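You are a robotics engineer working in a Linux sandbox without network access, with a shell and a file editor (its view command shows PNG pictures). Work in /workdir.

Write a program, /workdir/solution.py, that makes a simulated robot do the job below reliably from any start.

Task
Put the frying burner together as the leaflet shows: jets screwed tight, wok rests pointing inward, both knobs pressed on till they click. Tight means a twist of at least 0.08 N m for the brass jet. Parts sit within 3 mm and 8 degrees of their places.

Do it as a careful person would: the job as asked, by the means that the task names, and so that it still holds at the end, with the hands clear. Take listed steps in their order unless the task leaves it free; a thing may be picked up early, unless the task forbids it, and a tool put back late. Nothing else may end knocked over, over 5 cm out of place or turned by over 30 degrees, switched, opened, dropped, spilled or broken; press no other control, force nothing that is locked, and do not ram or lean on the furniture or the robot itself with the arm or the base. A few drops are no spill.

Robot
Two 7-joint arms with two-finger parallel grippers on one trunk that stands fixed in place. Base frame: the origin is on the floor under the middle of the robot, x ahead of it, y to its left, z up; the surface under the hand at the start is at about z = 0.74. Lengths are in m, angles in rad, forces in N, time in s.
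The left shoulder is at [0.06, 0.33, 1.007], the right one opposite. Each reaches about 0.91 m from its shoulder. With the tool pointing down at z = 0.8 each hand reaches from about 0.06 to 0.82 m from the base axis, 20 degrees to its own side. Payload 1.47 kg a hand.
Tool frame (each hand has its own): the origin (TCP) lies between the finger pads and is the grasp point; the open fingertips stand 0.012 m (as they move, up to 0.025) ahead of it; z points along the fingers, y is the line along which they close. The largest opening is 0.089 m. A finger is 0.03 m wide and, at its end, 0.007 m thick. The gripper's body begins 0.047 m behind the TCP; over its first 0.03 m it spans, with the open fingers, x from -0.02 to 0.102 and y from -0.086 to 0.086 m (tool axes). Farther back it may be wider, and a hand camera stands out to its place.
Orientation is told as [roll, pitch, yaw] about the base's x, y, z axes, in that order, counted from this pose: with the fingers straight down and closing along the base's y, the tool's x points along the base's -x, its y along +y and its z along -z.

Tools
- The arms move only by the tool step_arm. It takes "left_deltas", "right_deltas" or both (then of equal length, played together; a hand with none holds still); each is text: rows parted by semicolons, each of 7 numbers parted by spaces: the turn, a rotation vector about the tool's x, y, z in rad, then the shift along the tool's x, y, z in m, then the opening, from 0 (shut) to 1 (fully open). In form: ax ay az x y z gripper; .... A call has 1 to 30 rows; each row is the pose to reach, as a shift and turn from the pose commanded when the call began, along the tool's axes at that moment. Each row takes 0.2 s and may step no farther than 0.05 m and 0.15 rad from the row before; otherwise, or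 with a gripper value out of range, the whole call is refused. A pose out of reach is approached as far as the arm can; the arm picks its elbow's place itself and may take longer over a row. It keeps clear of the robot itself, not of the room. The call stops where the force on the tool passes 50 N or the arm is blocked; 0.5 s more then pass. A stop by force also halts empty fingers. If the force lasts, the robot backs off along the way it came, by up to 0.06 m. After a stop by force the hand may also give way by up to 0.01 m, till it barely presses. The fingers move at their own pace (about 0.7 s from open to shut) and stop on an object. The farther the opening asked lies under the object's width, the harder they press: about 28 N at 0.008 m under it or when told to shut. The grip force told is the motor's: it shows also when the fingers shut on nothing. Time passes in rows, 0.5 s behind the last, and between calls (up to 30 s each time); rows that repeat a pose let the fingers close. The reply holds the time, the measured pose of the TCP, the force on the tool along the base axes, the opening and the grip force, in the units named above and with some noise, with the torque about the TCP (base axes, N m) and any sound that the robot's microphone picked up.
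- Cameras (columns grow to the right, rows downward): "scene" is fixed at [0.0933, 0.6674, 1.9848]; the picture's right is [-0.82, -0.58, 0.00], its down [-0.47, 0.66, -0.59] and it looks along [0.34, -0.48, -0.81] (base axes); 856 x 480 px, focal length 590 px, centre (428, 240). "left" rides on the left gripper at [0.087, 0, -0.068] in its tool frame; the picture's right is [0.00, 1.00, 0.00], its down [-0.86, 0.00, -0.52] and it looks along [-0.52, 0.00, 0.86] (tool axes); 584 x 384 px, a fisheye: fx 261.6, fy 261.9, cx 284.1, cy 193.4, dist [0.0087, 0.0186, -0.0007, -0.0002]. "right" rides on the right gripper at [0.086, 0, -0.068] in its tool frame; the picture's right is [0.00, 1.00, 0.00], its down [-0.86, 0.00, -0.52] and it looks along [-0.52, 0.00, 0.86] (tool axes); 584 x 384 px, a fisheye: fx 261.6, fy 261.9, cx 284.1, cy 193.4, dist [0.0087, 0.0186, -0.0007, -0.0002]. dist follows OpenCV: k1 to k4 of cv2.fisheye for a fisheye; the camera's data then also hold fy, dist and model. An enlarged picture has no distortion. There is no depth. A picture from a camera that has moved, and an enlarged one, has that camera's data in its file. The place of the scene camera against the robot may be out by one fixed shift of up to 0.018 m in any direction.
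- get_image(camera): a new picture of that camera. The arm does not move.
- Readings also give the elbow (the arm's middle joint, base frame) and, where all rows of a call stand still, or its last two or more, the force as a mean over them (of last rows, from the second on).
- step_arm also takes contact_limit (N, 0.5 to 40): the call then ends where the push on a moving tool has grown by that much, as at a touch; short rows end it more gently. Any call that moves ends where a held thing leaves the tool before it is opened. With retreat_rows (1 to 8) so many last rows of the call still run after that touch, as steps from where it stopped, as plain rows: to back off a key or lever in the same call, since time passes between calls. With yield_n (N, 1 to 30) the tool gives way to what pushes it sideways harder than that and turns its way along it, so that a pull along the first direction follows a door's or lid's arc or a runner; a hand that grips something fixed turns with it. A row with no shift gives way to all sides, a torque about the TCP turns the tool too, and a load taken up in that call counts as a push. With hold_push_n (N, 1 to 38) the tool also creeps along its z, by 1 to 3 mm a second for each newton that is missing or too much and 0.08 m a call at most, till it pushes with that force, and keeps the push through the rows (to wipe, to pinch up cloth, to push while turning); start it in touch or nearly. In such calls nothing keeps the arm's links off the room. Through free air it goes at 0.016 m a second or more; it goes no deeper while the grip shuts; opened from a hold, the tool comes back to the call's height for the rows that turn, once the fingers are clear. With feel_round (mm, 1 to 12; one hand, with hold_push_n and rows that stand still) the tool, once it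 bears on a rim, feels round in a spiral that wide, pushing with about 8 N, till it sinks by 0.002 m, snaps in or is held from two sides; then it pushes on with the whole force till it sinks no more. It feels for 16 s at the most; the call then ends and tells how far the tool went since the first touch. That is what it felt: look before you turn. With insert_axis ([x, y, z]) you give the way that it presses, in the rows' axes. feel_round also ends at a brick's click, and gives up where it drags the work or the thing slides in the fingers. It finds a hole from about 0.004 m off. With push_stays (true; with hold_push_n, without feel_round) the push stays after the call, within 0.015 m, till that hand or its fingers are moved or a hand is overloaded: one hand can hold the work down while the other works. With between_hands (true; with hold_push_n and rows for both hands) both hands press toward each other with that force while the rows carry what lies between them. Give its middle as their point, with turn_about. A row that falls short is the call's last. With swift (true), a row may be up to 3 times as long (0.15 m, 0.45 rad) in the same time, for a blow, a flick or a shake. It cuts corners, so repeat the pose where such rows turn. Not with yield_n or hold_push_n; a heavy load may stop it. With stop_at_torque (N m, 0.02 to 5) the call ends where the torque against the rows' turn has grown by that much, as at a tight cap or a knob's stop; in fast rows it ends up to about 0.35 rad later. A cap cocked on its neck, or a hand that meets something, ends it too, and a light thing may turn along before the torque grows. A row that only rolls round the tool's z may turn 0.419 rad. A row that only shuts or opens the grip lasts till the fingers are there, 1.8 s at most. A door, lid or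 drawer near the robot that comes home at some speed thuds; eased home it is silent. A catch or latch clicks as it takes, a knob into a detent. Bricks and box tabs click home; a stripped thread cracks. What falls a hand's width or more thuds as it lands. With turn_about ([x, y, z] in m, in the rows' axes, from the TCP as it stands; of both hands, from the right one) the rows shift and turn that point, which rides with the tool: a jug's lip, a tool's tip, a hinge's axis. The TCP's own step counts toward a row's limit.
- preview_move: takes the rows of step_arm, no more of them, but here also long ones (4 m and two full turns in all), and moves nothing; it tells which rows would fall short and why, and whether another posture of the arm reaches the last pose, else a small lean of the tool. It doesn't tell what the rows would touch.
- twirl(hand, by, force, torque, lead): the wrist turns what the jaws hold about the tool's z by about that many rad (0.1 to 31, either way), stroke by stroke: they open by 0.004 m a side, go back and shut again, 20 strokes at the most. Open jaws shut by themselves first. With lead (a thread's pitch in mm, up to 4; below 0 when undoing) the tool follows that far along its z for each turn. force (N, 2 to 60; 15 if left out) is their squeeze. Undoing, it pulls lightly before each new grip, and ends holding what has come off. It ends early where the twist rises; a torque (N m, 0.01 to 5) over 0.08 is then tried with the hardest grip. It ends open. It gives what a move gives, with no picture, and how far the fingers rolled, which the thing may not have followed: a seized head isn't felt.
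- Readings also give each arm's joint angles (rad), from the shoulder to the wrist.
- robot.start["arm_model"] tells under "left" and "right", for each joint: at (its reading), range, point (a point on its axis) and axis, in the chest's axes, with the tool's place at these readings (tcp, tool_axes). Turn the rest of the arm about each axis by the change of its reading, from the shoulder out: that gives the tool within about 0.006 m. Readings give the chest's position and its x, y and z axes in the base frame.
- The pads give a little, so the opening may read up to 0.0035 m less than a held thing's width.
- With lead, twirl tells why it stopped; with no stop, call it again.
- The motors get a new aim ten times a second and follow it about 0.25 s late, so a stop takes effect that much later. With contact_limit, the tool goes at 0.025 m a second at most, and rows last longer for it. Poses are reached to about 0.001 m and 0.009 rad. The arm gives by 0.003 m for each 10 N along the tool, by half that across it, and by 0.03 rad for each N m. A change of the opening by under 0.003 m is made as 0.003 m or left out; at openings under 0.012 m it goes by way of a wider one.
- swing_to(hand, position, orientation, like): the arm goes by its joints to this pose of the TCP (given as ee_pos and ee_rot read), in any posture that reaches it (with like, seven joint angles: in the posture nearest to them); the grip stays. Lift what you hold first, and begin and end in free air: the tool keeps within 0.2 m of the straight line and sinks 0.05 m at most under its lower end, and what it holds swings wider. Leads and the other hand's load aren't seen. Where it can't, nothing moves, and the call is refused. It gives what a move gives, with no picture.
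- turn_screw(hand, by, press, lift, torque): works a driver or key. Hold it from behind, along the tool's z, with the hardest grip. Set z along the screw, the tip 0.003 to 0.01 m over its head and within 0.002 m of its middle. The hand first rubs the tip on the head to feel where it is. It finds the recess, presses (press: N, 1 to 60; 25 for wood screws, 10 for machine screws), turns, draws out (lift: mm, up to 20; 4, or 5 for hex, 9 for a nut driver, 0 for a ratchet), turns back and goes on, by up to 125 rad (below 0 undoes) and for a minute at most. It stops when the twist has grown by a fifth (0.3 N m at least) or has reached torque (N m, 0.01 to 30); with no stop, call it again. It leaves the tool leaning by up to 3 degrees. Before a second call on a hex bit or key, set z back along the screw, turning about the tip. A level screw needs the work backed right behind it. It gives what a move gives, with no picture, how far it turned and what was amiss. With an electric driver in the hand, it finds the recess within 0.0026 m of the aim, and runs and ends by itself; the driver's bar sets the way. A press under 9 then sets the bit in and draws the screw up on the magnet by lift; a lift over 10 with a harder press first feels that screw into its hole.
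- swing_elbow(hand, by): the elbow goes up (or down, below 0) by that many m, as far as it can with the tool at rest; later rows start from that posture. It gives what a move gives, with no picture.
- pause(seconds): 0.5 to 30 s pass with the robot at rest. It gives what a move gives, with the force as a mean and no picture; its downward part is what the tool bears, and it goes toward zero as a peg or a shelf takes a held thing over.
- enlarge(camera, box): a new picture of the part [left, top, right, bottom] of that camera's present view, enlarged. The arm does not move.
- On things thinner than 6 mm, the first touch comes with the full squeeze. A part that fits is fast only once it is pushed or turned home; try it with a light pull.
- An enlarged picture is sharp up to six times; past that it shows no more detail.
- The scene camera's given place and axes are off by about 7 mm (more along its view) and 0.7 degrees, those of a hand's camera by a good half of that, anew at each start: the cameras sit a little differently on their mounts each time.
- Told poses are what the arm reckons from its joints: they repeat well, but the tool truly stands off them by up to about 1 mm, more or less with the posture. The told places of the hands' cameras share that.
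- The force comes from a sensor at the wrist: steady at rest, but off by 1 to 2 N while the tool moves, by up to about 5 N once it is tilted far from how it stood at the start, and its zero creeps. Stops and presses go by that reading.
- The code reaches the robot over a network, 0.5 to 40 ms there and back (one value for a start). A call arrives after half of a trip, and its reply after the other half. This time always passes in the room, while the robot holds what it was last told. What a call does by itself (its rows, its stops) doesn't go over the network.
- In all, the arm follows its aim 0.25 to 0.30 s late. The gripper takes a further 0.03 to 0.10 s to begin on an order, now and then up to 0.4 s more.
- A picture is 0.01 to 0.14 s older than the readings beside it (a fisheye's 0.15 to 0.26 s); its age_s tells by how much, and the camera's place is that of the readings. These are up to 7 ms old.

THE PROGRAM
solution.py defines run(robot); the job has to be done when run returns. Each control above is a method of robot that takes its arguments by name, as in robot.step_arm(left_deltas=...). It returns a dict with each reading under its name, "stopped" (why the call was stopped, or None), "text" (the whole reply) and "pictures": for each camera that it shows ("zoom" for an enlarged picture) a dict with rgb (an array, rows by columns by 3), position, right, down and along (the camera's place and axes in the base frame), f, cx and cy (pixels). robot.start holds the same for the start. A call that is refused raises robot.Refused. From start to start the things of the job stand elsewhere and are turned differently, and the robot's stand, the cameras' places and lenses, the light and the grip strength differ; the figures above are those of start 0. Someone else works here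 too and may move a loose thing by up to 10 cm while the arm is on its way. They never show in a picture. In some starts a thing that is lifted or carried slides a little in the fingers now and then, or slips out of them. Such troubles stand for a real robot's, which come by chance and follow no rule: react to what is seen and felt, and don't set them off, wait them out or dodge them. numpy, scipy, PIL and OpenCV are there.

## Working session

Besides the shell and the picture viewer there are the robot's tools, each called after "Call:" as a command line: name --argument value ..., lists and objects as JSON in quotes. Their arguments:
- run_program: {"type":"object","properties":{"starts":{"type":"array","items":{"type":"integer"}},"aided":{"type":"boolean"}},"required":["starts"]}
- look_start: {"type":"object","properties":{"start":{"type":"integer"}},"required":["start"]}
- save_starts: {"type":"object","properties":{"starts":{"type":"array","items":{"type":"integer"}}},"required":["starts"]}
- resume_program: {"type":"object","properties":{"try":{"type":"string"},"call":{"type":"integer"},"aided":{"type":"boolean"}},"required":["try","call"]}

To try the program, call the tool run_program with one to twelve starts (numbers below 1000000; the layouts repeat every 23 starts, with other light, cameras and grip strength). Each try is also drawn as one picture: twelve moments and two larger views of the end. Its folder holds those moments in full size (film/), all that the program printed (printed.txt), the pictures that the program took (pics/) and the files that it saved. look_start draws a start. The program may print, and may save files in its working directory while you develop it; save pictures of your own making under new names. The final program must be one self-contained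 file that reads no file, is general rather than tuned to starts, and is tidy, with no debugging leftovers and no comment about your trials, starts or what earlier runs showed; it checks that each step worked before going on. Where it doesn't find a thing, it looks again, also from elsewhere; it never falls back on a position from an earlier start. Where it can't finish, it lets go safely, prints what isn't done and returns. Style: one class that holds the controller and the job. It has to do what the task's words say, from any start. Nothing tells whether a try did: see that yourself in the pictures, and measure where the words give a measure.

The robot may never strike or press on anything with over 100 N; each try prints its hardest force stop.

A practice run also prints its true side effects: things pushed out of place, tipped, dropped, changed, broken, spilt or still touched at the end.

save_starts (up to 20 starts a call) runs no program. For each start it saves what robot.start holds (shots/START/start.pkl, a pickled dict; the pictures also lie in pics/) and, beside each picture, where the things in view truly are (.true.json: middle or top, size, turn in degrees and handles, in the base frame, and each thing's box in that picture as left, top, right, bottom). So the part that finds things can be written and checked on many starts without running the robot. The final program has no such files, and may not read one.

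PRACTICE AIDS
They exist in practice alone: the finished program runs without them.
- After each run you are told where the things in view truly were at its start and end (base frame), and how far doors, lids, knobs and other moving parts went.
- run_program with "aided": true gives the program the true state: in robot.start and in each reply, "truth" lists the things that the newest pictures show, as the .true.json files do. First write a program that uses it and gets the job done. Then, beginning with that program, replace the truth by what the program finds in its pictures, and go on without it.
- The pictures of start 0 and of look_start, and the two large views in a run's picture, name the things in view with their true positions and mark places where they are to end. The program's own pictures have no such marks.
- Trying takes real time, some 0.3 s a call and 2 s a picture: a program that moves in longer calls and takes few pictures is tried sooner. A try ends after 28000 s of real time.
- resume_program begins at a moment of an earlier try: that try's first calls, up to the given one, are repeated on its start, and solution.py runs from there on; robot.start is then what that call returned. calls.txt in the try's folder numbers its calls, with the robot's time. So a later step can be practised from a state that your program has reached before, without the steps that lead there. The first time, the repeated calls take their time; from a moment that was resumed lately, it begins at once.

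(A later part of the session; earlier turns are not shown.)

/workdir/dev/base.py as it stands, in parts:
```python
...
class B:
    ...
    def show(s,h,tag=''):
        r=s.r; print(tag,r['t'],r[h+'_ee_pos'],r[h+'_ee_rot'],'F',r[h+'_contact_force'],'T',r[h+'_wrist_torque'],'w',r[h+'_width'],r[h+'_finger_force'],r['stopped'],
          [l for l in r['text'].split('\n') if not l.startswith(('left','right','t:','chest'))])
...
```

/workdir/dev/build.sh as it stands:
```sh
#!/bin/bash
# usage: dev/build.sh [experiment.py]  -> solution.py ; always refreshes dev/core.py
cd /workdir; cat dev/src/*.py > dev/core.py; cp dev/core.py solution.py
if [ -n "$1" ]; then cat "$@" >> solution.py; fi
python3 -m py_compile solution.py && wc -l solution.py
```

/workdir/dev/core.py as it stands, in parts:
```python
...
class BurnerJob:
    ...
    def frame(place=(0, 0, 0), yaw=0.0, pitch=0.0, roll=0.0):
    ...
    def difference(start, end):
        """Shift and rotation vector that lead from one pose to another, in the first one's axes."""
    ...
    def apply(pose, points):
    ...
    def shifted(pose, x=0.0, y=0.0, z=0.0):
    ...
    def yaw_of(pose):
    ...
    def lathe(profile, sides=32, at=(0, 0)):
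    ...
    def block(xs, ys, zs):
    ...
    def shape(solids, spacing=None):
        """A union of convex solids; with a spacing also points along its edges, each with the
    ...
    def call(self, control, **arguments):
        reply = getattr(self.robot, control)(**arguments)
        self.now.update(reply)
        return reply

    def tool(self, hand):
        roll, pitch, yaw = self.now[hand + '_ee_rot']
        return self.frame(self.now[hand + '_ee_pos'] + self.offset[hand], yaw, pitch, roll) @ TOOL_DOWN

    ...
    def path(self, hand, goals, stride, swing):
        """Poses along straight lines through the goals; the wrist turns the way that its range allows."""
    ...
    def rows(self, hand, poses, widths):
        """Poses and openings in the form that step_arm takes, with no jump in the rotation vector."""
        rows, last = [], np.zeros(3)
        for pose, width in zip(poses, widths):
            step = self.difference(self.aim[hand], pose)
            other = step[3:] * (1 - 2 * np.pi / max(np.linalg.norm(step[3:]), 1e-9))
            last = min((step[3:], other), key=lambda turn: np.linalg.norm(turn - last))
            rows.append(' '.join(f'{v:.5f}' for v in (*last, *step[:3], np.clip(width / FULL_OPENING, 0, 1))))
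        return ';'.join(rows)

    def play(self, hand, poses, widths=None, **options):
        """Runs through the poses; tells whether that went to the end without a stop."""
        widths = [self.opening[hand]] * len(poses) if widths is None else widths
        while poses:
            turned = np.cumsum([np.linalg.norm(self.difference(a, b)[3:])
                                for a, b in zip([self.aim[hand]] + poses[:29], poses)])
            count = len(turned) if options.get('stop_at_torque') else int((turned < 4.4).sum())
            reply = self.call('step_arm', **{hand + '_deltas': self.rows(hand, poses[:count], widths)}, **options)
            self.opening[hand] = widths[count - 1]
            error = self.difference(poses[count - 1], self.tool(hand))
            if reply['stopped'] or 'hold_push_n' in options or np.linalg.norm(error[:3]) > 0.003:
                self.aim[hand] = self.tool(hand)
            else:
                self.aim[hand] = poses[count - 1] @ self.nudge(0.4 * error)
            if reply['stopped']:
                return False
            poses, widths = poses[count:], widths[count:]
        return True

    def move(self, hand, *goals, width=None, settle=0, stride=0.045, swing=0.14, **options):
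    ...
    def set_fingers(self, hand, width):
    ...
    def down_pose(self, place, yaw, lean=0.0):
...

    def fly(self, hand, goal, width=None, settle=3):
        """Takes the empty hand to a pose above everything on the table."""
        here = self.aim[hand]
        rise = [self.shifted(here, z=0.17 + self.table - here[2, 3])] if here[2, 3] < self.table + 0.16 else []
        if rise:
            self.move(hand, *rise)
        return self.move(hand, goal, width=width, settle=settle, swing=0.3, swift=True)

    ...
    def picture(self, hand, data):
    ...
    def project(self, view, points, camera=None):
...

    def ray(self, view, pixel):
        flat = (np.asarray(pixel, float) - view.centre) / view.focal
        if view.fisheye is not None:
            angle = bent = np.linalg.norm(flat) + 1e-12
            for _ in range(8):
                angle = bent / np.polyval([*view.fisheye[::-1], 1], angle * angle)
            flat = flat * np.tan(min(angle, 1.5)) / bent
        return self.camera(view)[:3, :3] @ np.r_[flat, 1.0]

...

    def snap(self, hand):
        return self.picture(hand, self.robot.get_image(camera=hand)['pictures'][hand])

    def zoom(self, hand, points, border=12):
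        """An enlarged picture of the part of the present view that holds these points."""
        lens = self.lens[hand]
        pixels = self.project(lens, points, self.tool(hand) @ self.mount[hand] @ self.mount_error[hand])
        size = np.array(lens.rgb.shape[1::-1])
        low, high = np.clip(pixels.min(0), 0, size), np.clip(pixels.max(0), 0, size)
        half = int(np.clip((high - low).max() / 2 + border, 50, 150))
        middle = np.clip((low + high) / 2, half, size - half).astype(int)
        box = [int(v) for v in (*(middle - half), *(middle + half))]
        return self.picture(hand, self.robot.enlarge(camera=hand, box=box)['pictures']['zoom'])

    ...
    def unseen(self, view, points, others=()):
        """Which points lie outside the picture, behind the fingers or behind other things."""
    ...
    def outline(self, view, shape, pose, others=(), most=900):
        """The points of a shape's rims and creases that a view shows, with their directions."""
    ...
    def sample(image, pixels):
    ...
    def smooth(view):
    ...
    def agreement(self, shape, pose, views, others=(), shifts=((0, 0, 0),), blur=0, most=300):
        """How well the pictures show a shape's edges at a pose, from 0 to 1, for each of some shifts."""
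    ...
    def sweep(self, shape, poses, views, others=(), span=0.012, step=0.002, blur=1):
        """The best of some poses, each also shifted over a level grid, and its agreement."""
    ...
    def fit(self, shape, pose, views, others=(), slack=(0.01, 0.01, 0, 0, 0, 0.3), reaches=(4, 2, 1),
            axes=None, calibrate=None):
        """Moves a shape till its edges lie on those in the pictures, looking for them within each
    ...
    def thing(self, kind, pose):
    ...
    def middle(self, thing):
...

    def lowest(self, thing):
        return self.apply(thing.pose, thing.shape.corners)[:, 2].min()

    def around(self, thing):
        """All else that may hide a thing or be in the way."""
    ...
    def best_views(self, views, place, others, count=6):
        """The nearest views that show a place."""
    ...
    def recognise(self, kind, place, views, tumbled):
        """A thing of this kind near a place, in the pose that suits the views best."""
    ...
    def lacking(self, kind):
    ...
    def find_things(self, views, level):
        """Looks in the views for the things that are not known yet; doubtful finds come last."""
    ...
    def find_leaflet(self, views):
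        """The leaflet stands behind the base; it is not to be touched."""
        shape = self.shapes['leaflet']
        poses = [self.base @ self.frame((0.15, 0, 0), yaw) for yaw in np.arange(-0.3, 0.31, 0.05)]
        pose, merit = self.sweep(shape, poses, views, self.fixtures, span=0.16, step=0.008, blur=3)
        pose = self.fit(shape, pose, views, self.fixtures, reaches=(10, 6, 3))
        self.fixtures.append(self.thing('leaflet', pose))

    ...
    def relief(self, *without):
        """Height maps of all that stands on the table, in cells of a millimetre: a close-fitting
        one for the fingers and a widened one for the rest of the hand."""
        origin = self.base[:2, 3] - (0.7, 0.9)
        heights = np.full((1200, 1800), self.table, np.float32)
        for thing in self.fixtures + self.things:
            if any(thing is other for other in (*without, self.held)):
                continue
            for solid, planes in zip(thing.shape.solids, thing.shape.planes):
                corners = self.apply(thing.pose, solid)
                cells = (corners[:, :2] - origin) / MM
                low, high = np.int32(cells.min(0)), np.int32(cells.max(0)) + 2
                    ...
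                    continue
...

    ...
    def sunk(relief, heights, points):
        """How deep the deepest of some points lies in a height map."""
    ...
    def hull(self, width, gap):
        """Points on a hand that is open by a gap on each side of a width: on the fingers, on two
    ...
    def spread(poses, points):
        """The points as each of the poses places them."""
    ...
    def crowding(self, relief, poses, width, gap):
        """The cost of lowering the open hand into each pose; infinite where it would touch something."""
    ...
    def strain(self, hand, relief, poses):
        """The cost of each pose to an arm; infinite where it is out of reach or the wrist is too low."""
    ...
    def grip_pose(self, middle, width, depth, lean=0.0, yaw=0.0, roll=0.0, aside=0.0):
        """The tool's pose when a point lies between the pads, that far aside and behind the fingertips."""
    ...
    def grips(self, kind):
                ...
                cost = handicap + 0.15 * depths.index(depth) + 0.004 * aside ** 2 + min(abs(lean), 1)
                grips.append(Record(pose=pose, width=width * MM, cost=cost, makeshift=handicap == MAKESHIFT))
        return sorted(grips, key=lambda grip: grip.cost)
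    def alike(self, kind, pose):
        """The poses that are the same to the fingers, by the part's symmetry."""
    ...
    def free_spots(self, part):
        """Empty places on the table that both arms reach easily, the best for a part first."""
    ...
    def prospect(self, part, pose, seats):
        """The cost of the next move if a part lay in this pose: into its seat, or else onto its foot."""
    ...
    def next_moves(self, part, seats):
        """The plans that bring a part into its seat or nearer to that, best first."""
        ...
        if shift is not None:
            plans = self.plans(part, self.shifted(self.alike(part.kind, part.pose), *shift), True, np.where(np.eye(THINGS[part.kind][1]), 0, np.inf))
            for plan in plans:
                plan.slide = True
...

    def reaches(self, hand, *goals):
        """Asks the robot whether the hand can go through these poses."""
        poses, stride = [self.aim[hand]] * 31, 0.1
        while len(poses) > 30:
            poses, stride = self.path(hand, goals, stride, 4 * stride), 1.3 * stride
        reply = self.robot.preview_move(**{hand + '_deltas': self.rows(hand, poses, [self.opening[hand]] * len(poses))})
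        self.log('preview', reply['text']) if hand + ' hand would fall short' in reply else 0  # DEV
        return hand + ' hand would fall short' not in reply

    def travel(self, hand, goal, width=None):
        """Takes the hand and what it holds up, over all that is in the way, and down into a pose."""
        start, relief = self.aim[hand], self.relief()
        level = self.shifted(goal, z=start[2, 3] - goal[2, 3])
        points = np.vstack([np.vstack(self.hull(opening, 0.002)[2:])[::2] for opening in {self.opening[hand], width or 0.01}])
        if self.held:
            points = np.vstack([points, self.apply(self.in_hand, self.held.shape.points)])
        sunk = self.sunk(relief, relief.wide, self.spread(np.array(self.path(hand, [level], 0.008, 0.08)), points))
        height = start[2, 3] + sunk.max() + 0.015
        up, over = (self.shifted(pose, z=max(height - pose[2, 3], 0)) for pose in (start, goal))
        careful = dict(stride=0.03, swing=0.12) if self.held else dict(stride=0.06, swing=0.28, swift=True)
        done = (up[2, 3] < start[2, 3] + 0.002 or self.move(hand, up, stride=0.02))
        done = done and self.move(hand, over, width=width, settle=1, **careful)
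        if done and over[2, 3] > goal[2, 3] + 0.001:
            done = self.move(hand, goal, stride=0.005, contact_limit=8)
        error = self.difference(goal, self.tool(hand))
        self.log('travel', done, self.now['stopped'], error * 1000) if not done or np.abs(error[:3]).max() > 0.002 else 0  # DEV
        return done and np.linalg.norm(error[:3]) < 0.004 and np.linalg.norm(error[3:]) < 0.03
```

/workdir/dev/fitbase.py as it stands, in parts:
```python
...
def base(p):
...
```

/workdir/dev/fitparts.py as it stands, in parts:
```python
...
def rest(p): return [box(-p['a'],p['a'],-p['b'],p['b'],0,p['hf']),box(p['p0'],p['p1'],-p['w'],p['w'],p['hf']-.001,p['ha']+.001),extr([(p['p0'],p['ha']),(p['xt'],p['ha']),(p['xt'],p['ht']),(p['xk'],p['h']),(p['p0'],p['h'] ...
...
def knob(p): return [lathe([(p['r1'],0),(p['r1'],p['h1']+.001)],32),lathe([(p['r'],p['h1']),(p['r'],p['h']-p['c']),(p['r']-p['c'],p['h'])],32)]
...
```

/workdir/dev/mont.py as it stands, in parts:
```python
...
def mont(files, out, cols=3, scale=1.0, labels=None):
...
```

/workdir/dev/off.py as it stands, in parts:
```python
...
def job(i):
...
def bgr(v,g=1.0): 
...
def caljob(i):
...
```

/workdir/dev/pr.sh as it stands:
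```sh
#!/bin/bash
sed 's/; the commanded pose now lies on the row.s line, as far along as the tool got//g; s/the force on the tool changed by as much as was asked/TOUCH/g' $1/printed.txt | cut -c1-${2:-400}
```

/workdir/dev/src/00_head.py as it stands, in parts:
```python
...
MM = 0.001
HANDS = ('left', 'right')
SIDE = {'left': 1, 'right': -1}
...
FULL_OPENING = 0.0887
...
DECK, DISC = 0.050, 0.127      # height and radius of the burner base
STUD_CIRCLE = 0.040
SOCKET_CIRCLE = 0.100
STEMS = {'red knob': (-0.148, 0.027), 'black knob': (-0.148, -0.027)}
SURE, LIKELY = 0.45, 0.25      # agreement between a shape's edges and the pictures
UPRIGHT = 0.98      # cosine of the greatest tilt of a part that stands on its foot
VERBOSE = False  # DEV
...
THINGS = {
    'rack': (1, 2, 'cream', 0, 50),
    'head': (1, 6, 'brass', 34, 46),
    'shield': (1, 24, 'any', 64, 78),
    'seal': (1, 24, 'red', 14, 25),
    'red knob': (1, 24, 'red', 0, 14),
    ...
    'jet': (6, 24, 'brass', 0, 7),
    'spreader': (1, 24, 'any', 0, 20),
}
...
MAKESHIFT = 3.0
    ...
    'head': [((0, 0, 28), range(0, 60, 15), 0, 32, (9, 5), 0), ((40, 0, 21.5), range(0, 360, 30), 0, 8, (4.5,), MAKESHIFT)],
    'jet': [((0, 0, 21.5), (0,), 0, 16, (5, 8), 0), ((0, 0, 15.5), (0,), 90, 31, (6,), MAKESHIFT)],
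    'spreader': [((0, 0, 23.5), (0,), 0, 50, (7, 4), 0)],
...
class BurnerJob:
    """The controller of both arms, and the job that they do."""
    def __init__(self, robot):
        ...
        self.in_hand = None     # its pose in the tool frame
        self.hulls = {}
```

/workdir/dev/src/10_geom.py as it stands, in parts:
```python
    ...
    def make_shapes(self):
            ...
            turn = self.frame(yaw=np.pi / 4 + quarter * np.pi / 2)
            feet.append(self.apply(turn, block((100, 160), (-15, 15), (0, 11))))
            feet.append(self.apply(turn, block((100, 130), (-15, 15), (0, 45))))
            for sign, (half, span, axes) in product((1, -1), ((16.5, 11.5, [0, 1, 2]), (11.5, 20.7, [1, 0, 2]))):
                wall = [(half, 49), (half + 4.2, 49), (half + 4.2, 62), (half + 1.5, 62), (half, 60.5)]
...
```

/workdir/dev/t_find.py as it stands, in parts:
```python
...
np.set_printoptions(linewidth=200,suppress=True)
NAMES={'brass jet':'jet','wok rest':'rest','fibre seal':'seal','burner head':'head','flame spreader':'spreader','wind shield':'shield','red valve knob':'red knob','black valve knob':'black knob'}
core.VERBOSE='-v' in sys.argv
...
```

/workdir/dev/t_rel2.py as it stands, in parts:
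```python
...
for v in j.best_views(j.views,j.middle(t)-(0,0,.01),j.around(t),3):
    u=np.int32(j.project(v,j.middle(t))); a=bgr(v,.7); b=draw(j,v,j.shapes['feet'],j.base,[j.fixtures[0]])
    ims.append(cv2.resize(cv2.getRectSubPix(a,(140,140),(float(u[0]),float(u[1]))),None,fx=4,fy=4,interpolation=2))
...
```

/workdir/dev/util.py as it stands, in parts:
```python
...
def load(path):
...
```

View /tmp/rel.png

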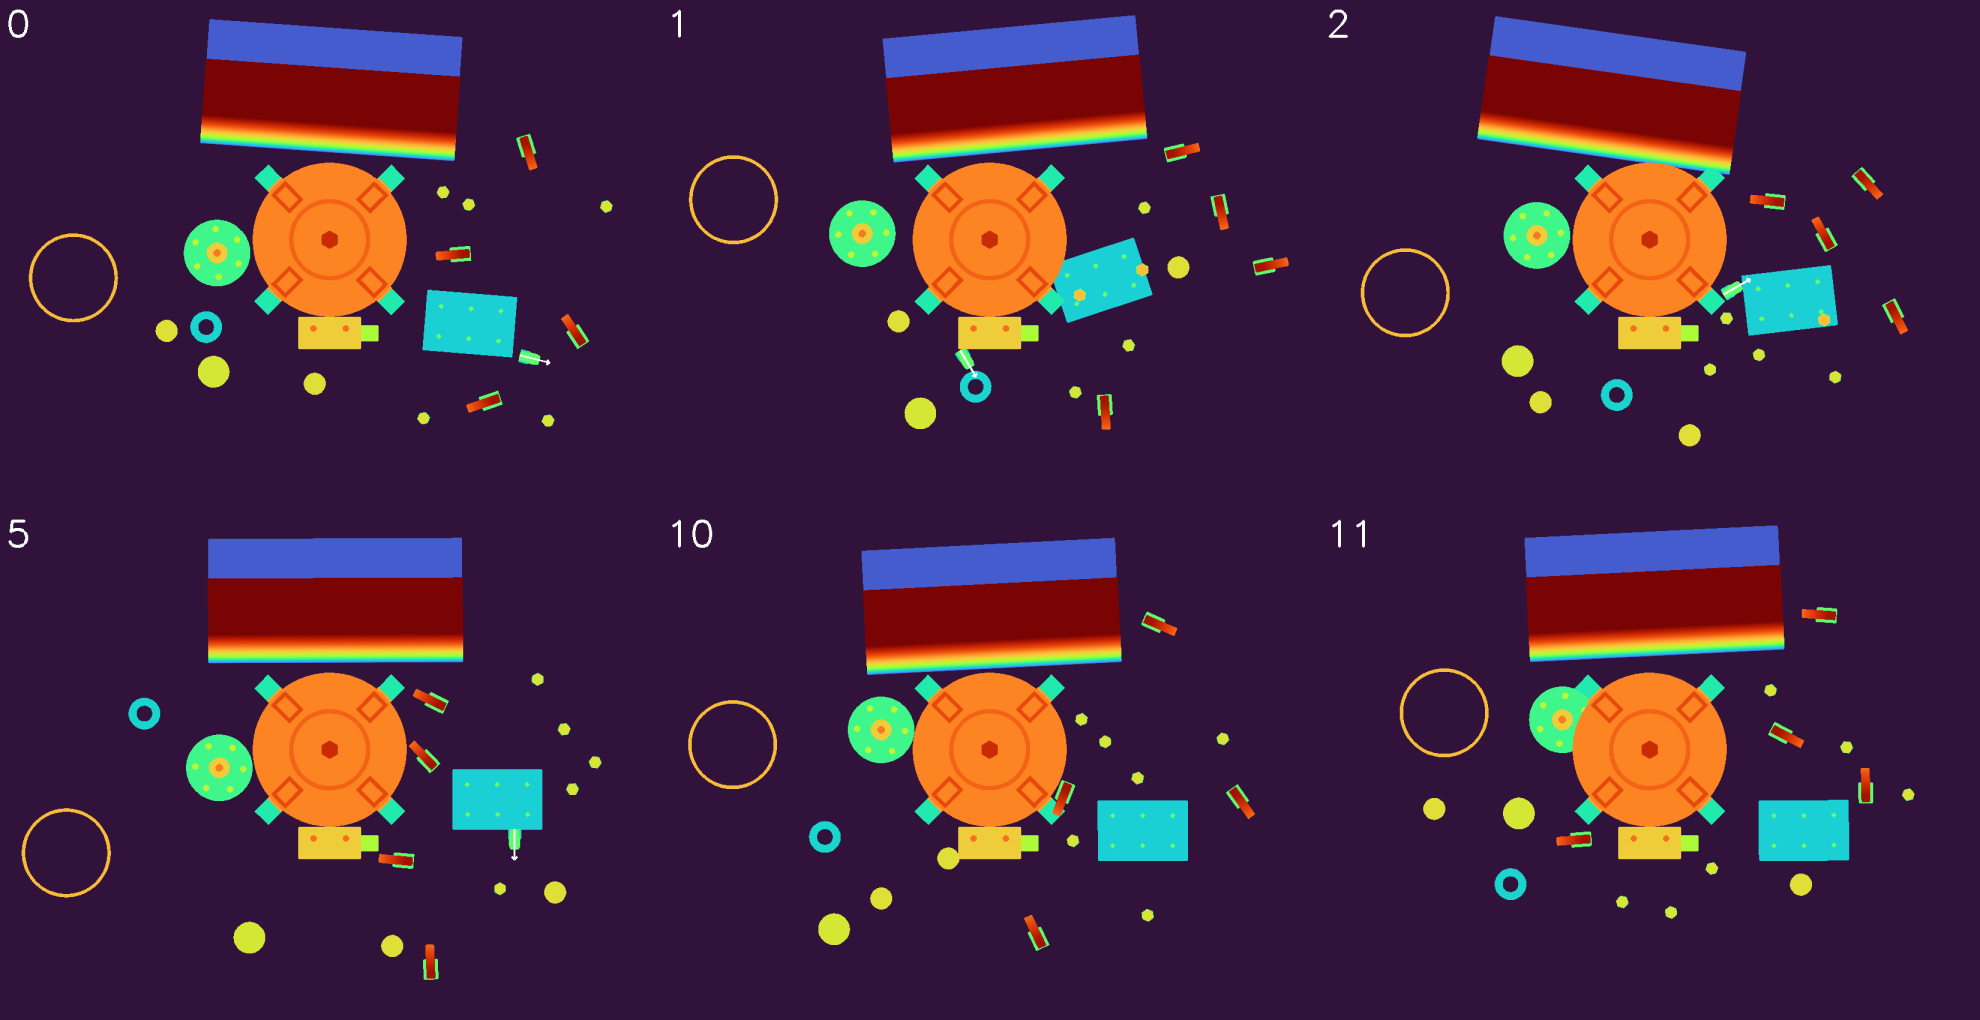

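```bash
cd /workdir/dev && sed -i "s/; b=draw(j,v,j.shapes\['feet'\],j.base,\[j.fixtures\[0\]\])//" t_rel2.py && OMP_NUM_THREADS=1 python3 t_rel2.py && echo ok
```

```text
ok
```

View /tmp/rel.png

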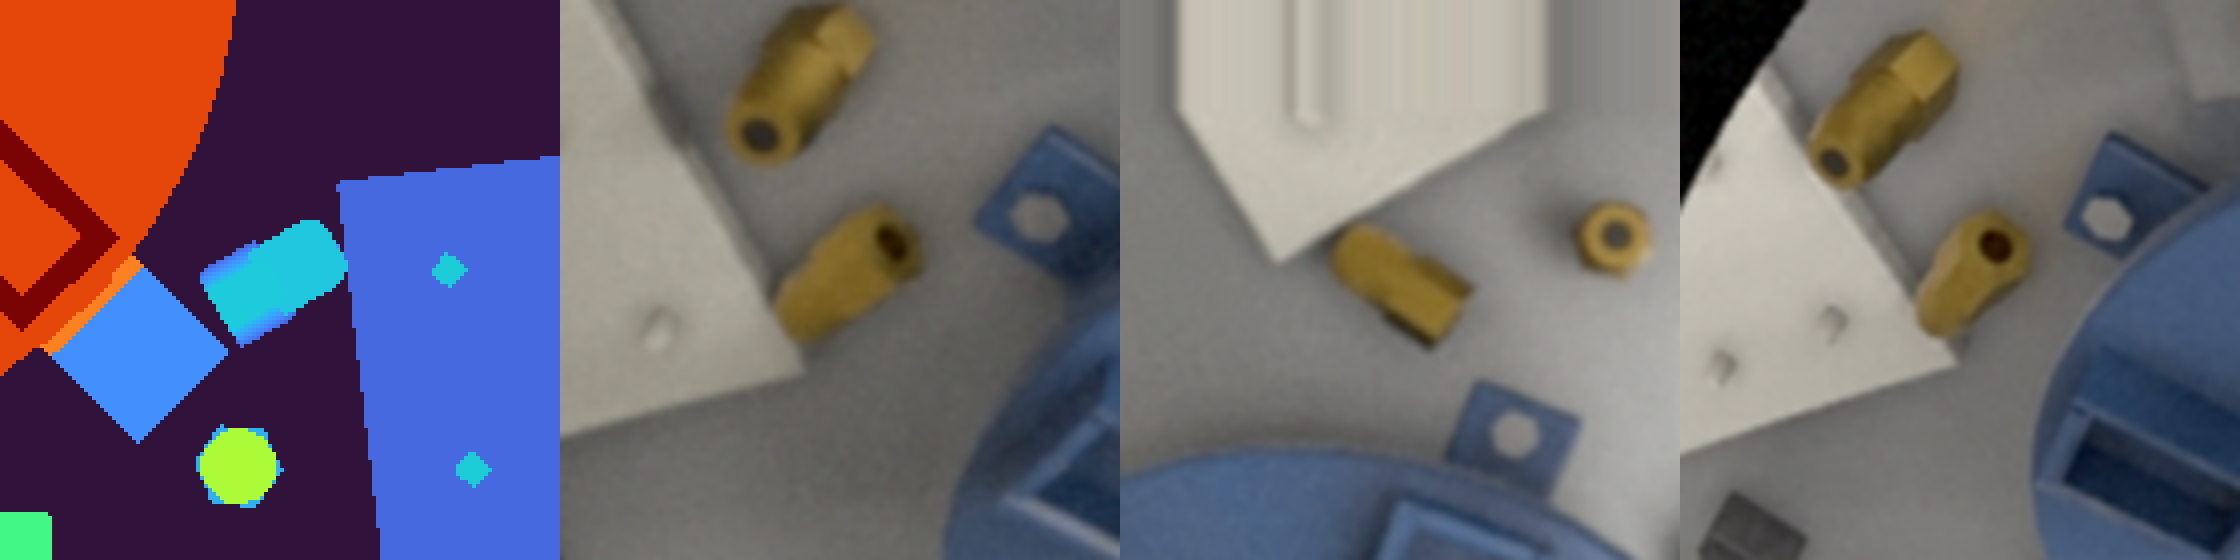

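```bash
cd /workdir/dev && cat > t_foot.py <<'EOF'
from off import *
j,d=caljob(5); T=[j.thing(k,p) for k,p in pickle.load(open(f'things5.pkl','rb'))]; j.fixtures=T[:3]; j.things=T[3:]
ims=[]
V=j.views+d['cal']['left']+d['cal']['right']
for q in (1,2):
  F=j.base@j.frame(yaw=np.pi/4+q*np.pi/2)
  box=j.shape([j.block((115,156),(-13,13),(0,6)),j.block((108,124),(-13,13),(0,40))],1)
  for v in j.best_views(V,j.apply(F,[.14,0,-.005]),j.fixtures[:1],4):
    u=j.project(v,j.apply(F,[.135,0,.01])); s=v.focal[0]/np.linalg.norm(v.told[:3,3]-j.apply(F,[.135,0,.01])); w=int(.09*s); k=480/w
    a=cv2.resize(cv2.getRectSubPix(bgr(v,.6),(w,w),(float(u[0]),float(u[1]))),(480,480),interpolation=2)
    P,_=j.outline(v,box,F,j.fixtures[:1])
    for p in j.project(v,j.apply(F,P)): cv2.circle(a,tuple(np.int32((p-u)*k+239.5)),1,(0,255,0),-1)
    ims.append(a)
mont(ims,'/tmp/rel.png',4)
EOF
OMP_NUM_THREADS=1 python3 t_foot.py && echo ok
```

```text
ok
```

View /tmp/rel.png

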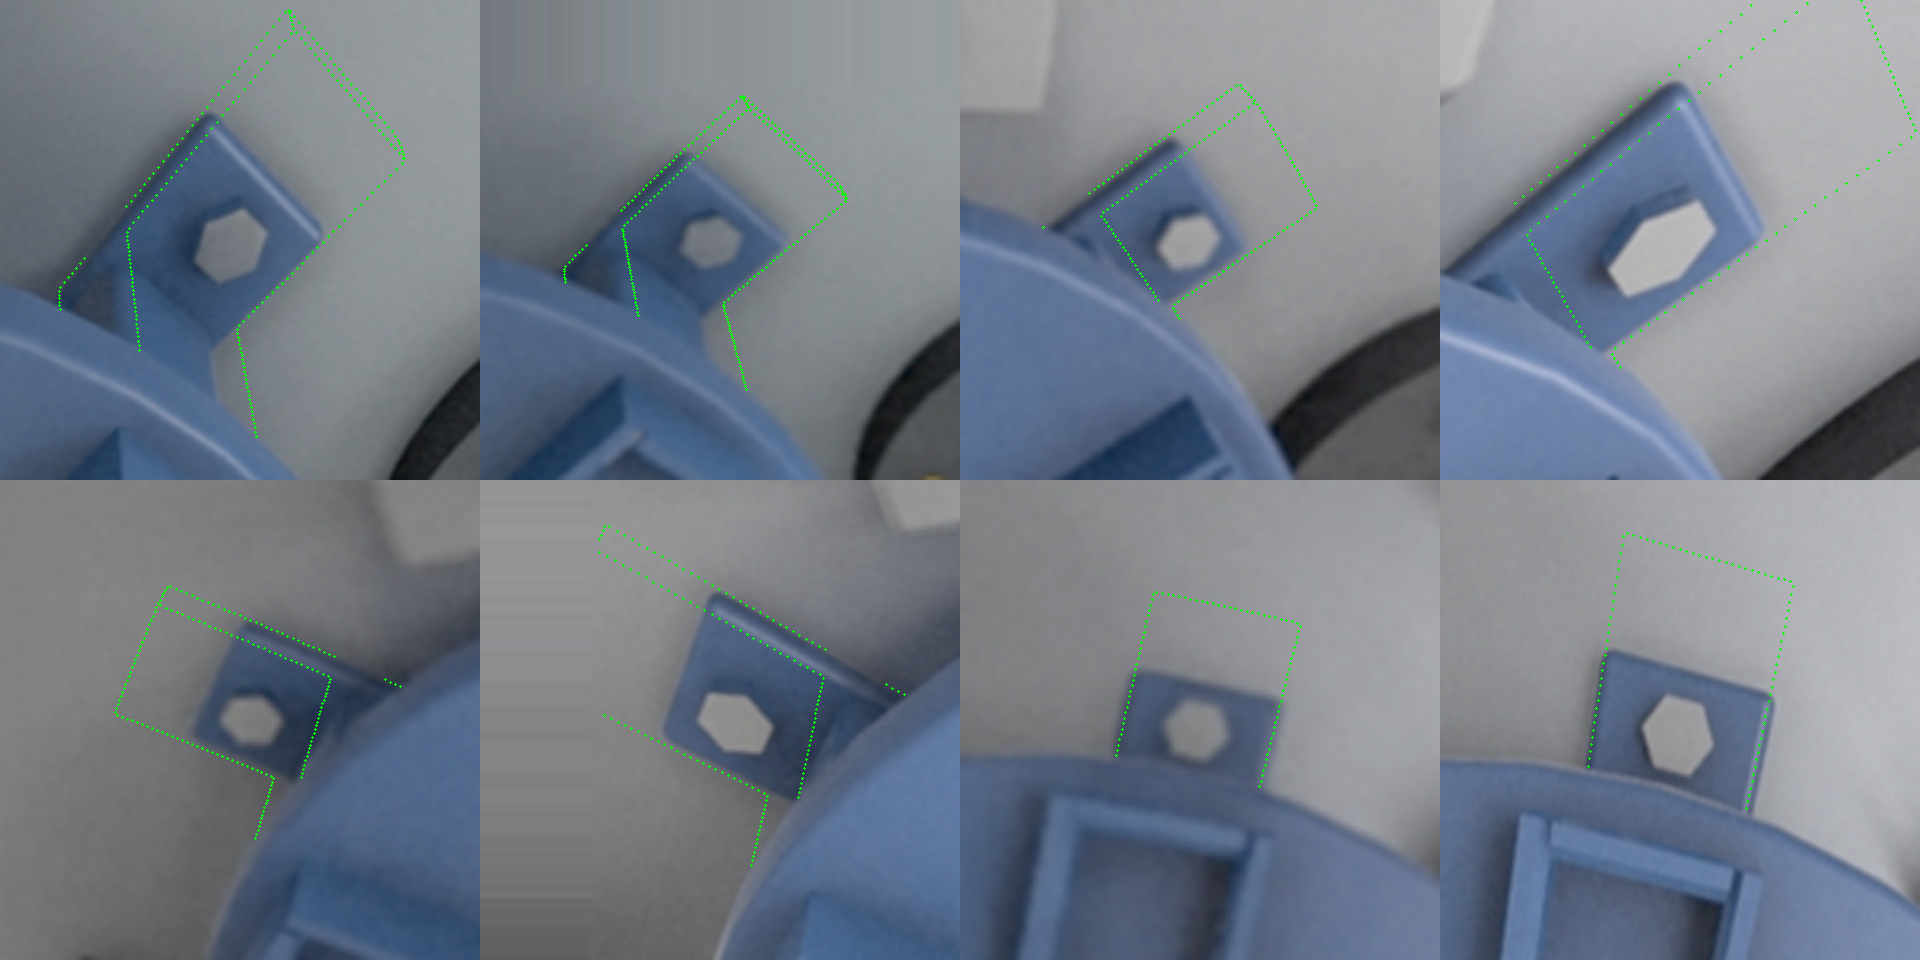

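```bash
cd /workdir/dev && python3 - <<'EOF'
p='src/10_geom.py'; s=open(p).read()
s=s.replace("""            feet.append(self.apply(turn, block((100, 160), (-15, 15), (0, 11))))
            feet.append(self.apply(turn, block((100, 130), (-15, 15), (0, 45))))
""","""            feet += [self.apply(turn, solid) for solid in (block((100, 143), (-13.5, 13.5), (0, 6.5)),
                                                           block((126, 139), (-6.5, 6.5), (0, 11)),
                                                           block((100, 120), (-10, 10), (0, 45)))]
""")
open(p,'w').write(s)
p='src/00_head.py'; s=open(p).read()
s=s.replace("""(5, 8), 0), ((0, 0, 15.5), (0,), 90, 31, (6,), MAKESHIFT)],""","""(5, 8), 0), ((0, 0, 9), (0,), 0, 19, (5,), MAKESHIFT),
            ((0, 0, 15.5), (0,), 90, 31, (6,), MAKESHIFT)],""")
open(p,'w').write(s)
EOF
./build.sh && export OMP_NUM_THREADS=1 && (timeout 550 python3 t_plan.py 1 10 11 9 > /tmp/a.txt 2>&1 & timeout 550 python3 t_plan.py 2 7 6 > /tmp/b.txt 2>&1; wait; cat /tmp/a.txt /tmp/b.txt)
```

```text
951 solution.py
1 53 sea:r0.2 hea:l0.5/5/5 jet:r0.3/5/5 jet:r0.5/10/10 jet:r0.3 jet:l0.5 jet:r0.3 jet[relay r8.2/1/1 [ 0.4  -0.01] -0.0][relay l3.5/56/35 [ 0.41 -0.1 ] 1.0]:l0.3 spr:r0.2 shi:l0.7 res:r1.0/20/20 res:r0.5 res:l1.0 res[relay r3.1/15/15 [ 0.43 -0.22] 1.0]:r1.0/15/15 red:r0.2 bla:l0.2
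10 44 sea:l0.3 hea:l0.5/5/5 jet:r0.3/5/5 jet:r0.5/10/10 jet:r0.3 jet:r0.5/5/5 jet:r0.4 jet:r0.6/5/5 spr:l0.6/10/10 shi:l0.7 res:r1.0/20/20 res:r0.5 res:r0.6 res[relay r6.4/35/35M [ 0.4  -0.13] 1.0]:r1.1/10/10 red:l0.3 bla:l0.2
11 49 sea:l0.2 hea[slide l0.5 [0.71 0.22] 1.0]:l0.4 jet:l0.4/5/5 jet:l0.5/5/5 jet:r0.3/5/5 jet:l0.3 jet:r0.3 jet:r0.4 spr:l0.2 shi:l0.7 res:l1.0/15/15 res:r0.6 res:r0.6 res:r3.5/35/35 red:r0.2 bla:l0.2
9 41 sea:r0.2 hea[slide l3.3M [0.66 0.17] 1.0]:l0.5/5/5 jet:r0.3/5/5 jet:r0.5/10/10 jet:r0.3 jet:r0.5/5/5 jet:r0.3 jet:r0.6/5/5 spr:l0.7/10/10 shi:l0.7 res:r1.0/20/20 res:r0.6 res:r0.6 res:r1.6/27/27 red:l0.2 bla:r0.3
2 91 sea:l0.6/5/5 hea:l0.7/10/10 jet:l0.6/15/15 jet:l0.8/15/15 jet:r0.5/10/10 jet:l0.5/5/5 jet:r0.3/5/5 jet[relay r12.8/56/56M [ 0.48 -0.09] -0.0][relay r3.6/56/35 [ 0.4  -0.13] 1.0]:l0.4 spr:l0.4/10/10 shi:l0.7 res:r1.9/35/35 res[relay r1.8 [ 0.44 -0.2 ] 1.0]:l0.8 res:r1.6/20/20 res[relay r3.4/20/20 [ 0.45 -0.21] 1.0]:l1.9/27/27 red:l0.2 bla:l0.3
7 62 sea:l0.2 hea[slide l1.3 [0.63 0.27] 1.0]:l0.4 jet:l0.3/5/5 jet:l0.4 jet:r0.4/5/5 jet:l0.9 jet:r0.3 jet:r0.6/10/10 spr:l0.2 shi:l0.7 res:r1.9/35/35 res:l1.6/27/27 res:r0.5 res[relay r2.2/10/10 [ 0.38 -0.07] 1.0]:l0.9/15/15 red:r0.3 bla:l0.3
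6 32 sea:l0.3 hea[slide l0.4 [0.63 0.17] 1.0]:l0.5/5/5 jet:r0.3/5/5 jet:r0.5/10/10 jet:r0.3 jet:l0.3 jet:r0.3 jet:l0.3 spr:l0.6/15/15 shi:l0.7 res:r1.0/20/20 res:r0.6 res:r0.6 res[slide r0.5 [ 0.7  -0.17] 1.0]:r1.0/15/15 red:l0.2 bla:l0.2
```

```bash
cd /workdir/dev && python3 - <<'EOF'
p='src/60_plan.py'; s=open(p).read()
a=s.index("    def reaches(self")
s=s[:a].rstrip()+'\n'
s=s.replace("origin = self.base[:2, 3] - (0.7, 0.9)\n        heights = np.full((1200, 1800), self.table, np.float32)","origin, heights = np.array([0, -0.85]), np.full((1200, 1700), self.table, np.float32)")
s=s.replace("""            plans = self.plans(part, self.shifted(self.alike(part.kind, part.pose), *shift), True, np.where(np.eye(THINGS[part.kind][1]), 0, np.inf))
""","""            goals = self.shifted(self.alike(part.kind, part.pose), *shift)
            plans = self.plans(part, goals, True, np.where(np.eye(len(goals)), 0, np.inf))
""")
open(p,'w').write(s)

p='src/20_move.py'; s=open(p).read()
s=s.replace("""        self.now.update(reply)
        return reply
""","""        self.now.update(reply)
        if self.held:
            self.held.pose = self.tool(self.active) @ self.in_hand
        self.log_call(control, arguments, reply)  # DEV
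        return reply
""")
a=s.index("    def fly(self")
s=s[:a]+'''    def reaches(self, hand, *goals):
        """Asks the robot whether the hand can go through these poses."""
        poses, stride = [self.aim[hand]] * 31, 0.1
        while len(poses) > 30:
            poses, stride = self.path(hand, goals, stride, 4 * stride), 1.3 * stride
        reply = self.robot.preview_move(**{hand + '_deltas': self.rows(hand, poses, [self.opening[hand]] * len(poses))})
        self.log('preview', len(poses), reply['text']) if hand + ' hand would fall short' in reply else 0  # DEV
        return hand + ' hand would fall short' not in reply

    def travel(self, hand, goal, width=None):
        """Takes the hand and what it holds up, over all that is in the way, and down into a pose."""
        start, relief = self.aim[hand], self.relief()
        level = self.shifted(goal, z=start[2, 3] - goal[2, 3])
        points = np.vstack([np.vstack(self.hull(opening, 0.002)[2:])[::2] for opening in (self.opening[hand], width or 0.01)])
        if self.held:
            points = np.vstack([points, self.apply(self.in_hand, self.held.shape.points)])
        floor = self.table + (0.08 if np.linalg.norm(level[:3, 3] - start[:3, 3]) > 0.03 and not self.held else 0)
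        points = self.spread(np.array(self.path(hand, [level], 0.008, 0.08)), points)
        height = start[2, 3] + self.sunk(relief, np.maximum(relief.wide, floor), points).max() + 0.015
        up, over = (self.shifted(pose, z=max(height - pose[2, 3], 0)) for pose in (start, goal))
        pace = dict(stride=0.03, swing=0.12) if self.held else dict(stride=0.06, swing=0.28, swift=True)
        done = up[2, 3] < start[2, 3] + 0.002 or self.move(hand, up, stride=0.02)
        done = done and self.move(hand, over, width=width, settle=1, **pace)
        if done and over[2, 3] > goal[2, 3] + 0.001:
            done = self.move(hand, goal, stride=0.005, contact_limit=8)
        error = self.difference(goal, self.tool(hand))
        self.log('travel error', error * 1000) if np.abs(error[:3]).max() > 0.002 else 0  # DEV
        return done and np.linalg.norm(error[:3]) < 0.004 and np.linalg.norm(error[3:]) < 0.03

    def lower(self, hand, goal, beyond=0.0):
        """Goes gently into a pose, or on till something is touched; tells how far above it the hand stays."""
        self.move(hand, self.shifted(goal, z=-beyond), stride=0.004, contact_limit=5)
        return self.tool(hand)[2, 3] - goal[2, 3]

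    def rise(self, hand, height=HOVER):
        self.move(hand, self.shifted(self.aim[hand], z=height), stride=0.01)

    def park(self, hand):
        self.travel(hand, self.down_pose((0.30, 0.44 * SIDE[hand], self.table + 0.30), SIDE[hand] * 1.2), FULL_OPENING)

    def use(self, hand):
        """Makes room for this hand."""
        for other in HANDS:
            if other != hand and self.active in (other, None):
                self.park(other)
        self.active = hand
'''
s=s.replace("""            if reply['stopped']:
                return False
""","""            if self.held and self.now[hand + '_width'] < 0.5 * self.held_width:
                raise RuntimeError(f'the {self.held.kind} has slipped out of the fingers')
            if reply['stopped']:
                return False
""")
open(p,'w').write(s)

p='src/30_cam.py'; s=open(p).read()
s=s.replace("""        return self.picture(hand, self.robot.get_image(camera=hand)['pictures'][hand])
""","""        self.call('pause', seconds=0.5)
        return self.picture(hand, self.call('get_image', camera=hand)['pictures'][hand])
""")
s=s.replace("self.robot.enlarge(camera=hand, box=box)","self.call('enlarge', camera=hand, box=box)")
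s+='''
    def look(self, hand, points):
        """A wide picture, and an enlarged one of these points."""
        return [self.snap(hand), self.zoom(hand, points)]
'''
a=s.index("    def ray(self"); b=s.index("    def snap(self")
s=s[:a]+s[b:]
open(p,'w').write(s)

p='src/00_head.py'; s=open(p).read()
s=s.replace("        self.hulls = {}\n","        self.held_width = 0.0\n        self.hulls = {}\n")
s=s.replace("UPRIGHT = ","HOVER = 0.035      # height from which a part or a seat is looked at\nPITCH = 0.0011      # of the jets' thread\nTIGHT = 0.15      # twist (N m) that a jet is given\nUPRIGHT = ")
open(p,'w').write(s)

p='src/50_find.py'; s=open(p).read()
s=s.replace("""    def lowest(self, thing):
        return self.apply(thing.pose, thing.shape.corners)[:, 2].min()
""","""    def corners(self, thing):
        return self.apply(thing.pose, thing.shape.corners)

    def lowest(self, thing):
        return self.corners(thing)[:, 2].min()
""")
s=s.replace("pose, merit = self.sweep(shape, poses, views, self.fixtures, span=0.16, step=0.008, blur=3)","pose = self.sweep(shape, poses, views, self.fixtures, span=0.16, step=0.008, blur=3)[0]")
open(p,'w').write(s)
EOF
cat > src/65_survey.py <<'EOF'

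    # ------------------------------------------------------------------ getting to know the table

    def spot_base(self):
        """Roughly where the burner base stands, if the views so far show its blue disc."""
        x, y = np.meshgrid(np.arange(0.3, 1.0, 4 * MM), np.arange(-0.5, 0.5, 4 * MM), indexing='ij')
        points, blue = np.dstack([x, y, np.full_like(x, self.table + DECK)]), np.zeros(x.shape, np.float32)
        for view in self.views:
            colour = self.sample(self.smooth(view), self.project(view, points))
            seen = ~self.unseen(view, points.reshape(-1, 3)).reshape(x.shape)
            blue = np.maximum(blue, seen & (colour[..., 2] > 1.45 * colour[..., 0] + 5))
        disc = np.float32(np.hypot(*np.mgrid[-32:33, -32:33]) * 4 * MM < DISC)
        share = cv2.filter2D(blue, -1, disc / disc.sum(), borderType=cv2.BORDER_CONSTANT)
        self.log('blue', share.max())  # DEV
        return points[np.unravel_index(share.argmax(), share.shape)] - (0, 0, DECK) if share.max() > 0.4 else None

    def circle_base(self, hand, rough):
        """Pictures of the base with the wrist turned all round, and once leaning."""
        way = rough - self.shoulder[hand]
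        distance, heading = np.hypot(*way[:2]), np.arctan2(way[1], way[0])
        stations = [(distance - 0.09, 0.16, 0.5, -0.55)]
        stations += [(min(0.66, 0.92 * distance), 0.19, turn, 0) for turn in (0.5, 2.2, 3.9, 5.6)]
        views = []
        for reach, height, turn, lean in stations:
            place = (*(self.shoulder[hand] + way * reach / distance)[:2], self.table + height)
            self.travel(hand, self.down_pose(place, heading + SIDE[hand] * turn, lean), FULL_OPENING)
            views += self.look(hand, self.lathe([(DISC, DECK)], 16) + rough)
        return views

    def match_base(self, hand, rough, views):
        """The pose of the base; how the hand's camera sits on its mount is found along with it."""
        plain, base, results = self.shapes['plain base'], self.shapes['base'], []
        for shift in ((0, 0, 0), *(0.006 * np.eye(3)), *(-0.006 * np.eye(3))):
            self.mount_error[hand] = self.frame(shift)
            pose = self.sweep(plain, [self.frame(rough)], views[2::2], span=0.04, blur=3)[0]
            pose = self.fit(plain, pose, views, (), (0.02, 0.02, 0, 0, 0, 0), (15, 12, 10, 8, 6, 4, 3), pose, hand)
            pose = self.sweep(base, [pose @ self.frame(yaw=yaw) for yaw in np.arange(-0.4, 0.41, 0.02)], views[::2], span=0)[0]
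            pose = self.fit(base, pose, views, (), (0.01, 0.01, 0.005, 0, 0, 0.1), (3, 3, 2, 2, 1, 1), pose, hand)
            results.append((self.agreement(base, pose, views[1::2])[0], pose, self.mount_error[hand]))
            if results[-1][0] > 0.62:
                break
        merit, pose, self.mount_error[hand] = max(results, key=lambda result: result[0])
        self.log('base', hand, [round(r[0], 2) for r in results], pose[:3, 3] * 1000, self.yaw_of(pose))  # DEV
        return pose if merit > SURE else None

    def calibrate(self, hand):
        """The base as this hand finds it by sight and, for its height, by touch; None if it doesn't."""
        rough = self.spot_base()
        if rough is None:
            return None
        views = self.circle_base(hand, rough)
        self.views += views[::2]
        pose = self.match_base(hand, rough, views)
        if pose is None:
            return None
        deck = self.grip_pose(self.apply(pose, (-0.097, 0, DECK)), 0, 0, yaw=SIDE[hand] * np.pi / 2)
        self.travel(hand, self.shifted(deck, z=0.05), 0)
        pose = self.shifted(pose, z=self.lower(hand, deck, 0.012))
        self.rise(hand, 0.08)
        pose = self.fit(self.shapes['base'], pose, views, (), (0.01, 0.01, 0, 0, 0, 0.1), (3, 2, 1, 1, 0.7), pose, hand)
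        self.log('touched', hand, pose[:3, 3] * 1000, self.difference(np.eye(4), self.mount_error[hand]) * 1000,  # DEV
                 self.agreement(self.shapes['base'], pose, views[1::2]))  # DEV
        return pose

    def scan(self, hand):
        """Wide pictures of this hand's half of the table."""
        views = []
        for x, y, yaw in ((0.64, 0.36, 5.8), (0.64, 0.40, 4.7), (0.50, 0.33, 3.14), (0.55, 0.22, 1.57), (0.40, 0.25, 0.5)):
            self.travel(hand, self.down_pose((x, SIDE[hand] * y, self.table + 0.24), SIDE[hand] * yaw), FULL_OPENING)
            views.append(self.snap(hand))
        return views

    def survey(self):
        """Finds the base with each hand, then the leaflet and the loose things."""
        bases = {}
        for hand in HANDS[::-1]:
            self.use(hand)
            for _ in range(3):
                bases[hand] = self.calibrate(hand)
                self.views += self.scan(hand)
                if bases[hand] is not None:
                    break
            else:
                raise RuntimeError('the burner base was not found')
        self.base = self.frame(np.mean([pose[:3, 3] for pose in bases.values()], axis=0),
                               np.mean([self.yaw_of(pose) for pose in bases.values()]))
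        self.table = self.base[2, 3]
        for hand in HANDS:
            self.offset[hand] = self.base[:3, 3] - bases[hand][:3, 3]
            self.aim[hand] = self.shifted(self.aim[hand], *self.offset[hand])
        self.fixtures = [self.thing('base', self.base), self.thing('feet', self.base)]
        self.find_leaflet(self.views)
        self.find_things(self.views, self.table)
        self.log_things()  # DEV

    def vantage(self, hand, relief, place, yaw):
        """A free pose above a place from which to look at it with the wrist turned so, or None."""
        shifts = self.block(np.arange(-0.2, 0.11, 0.025), np.arange(-0.15, 0.16, 0.025), (0.19, 0.24))
        poses = np.array([self.down_pose((*place[:2], self.table) + shift, yaw) for shift in shifts])
        costs = self.crowding(relief, poses, 0.08, 0.004) + self.strain(hand, relief, poses) + 8 * np.linalg.norm(shifts, axis=1)
        return poses[costs.argmin()] if np.isfinite(costs.min()) else None

    def review(self, views):
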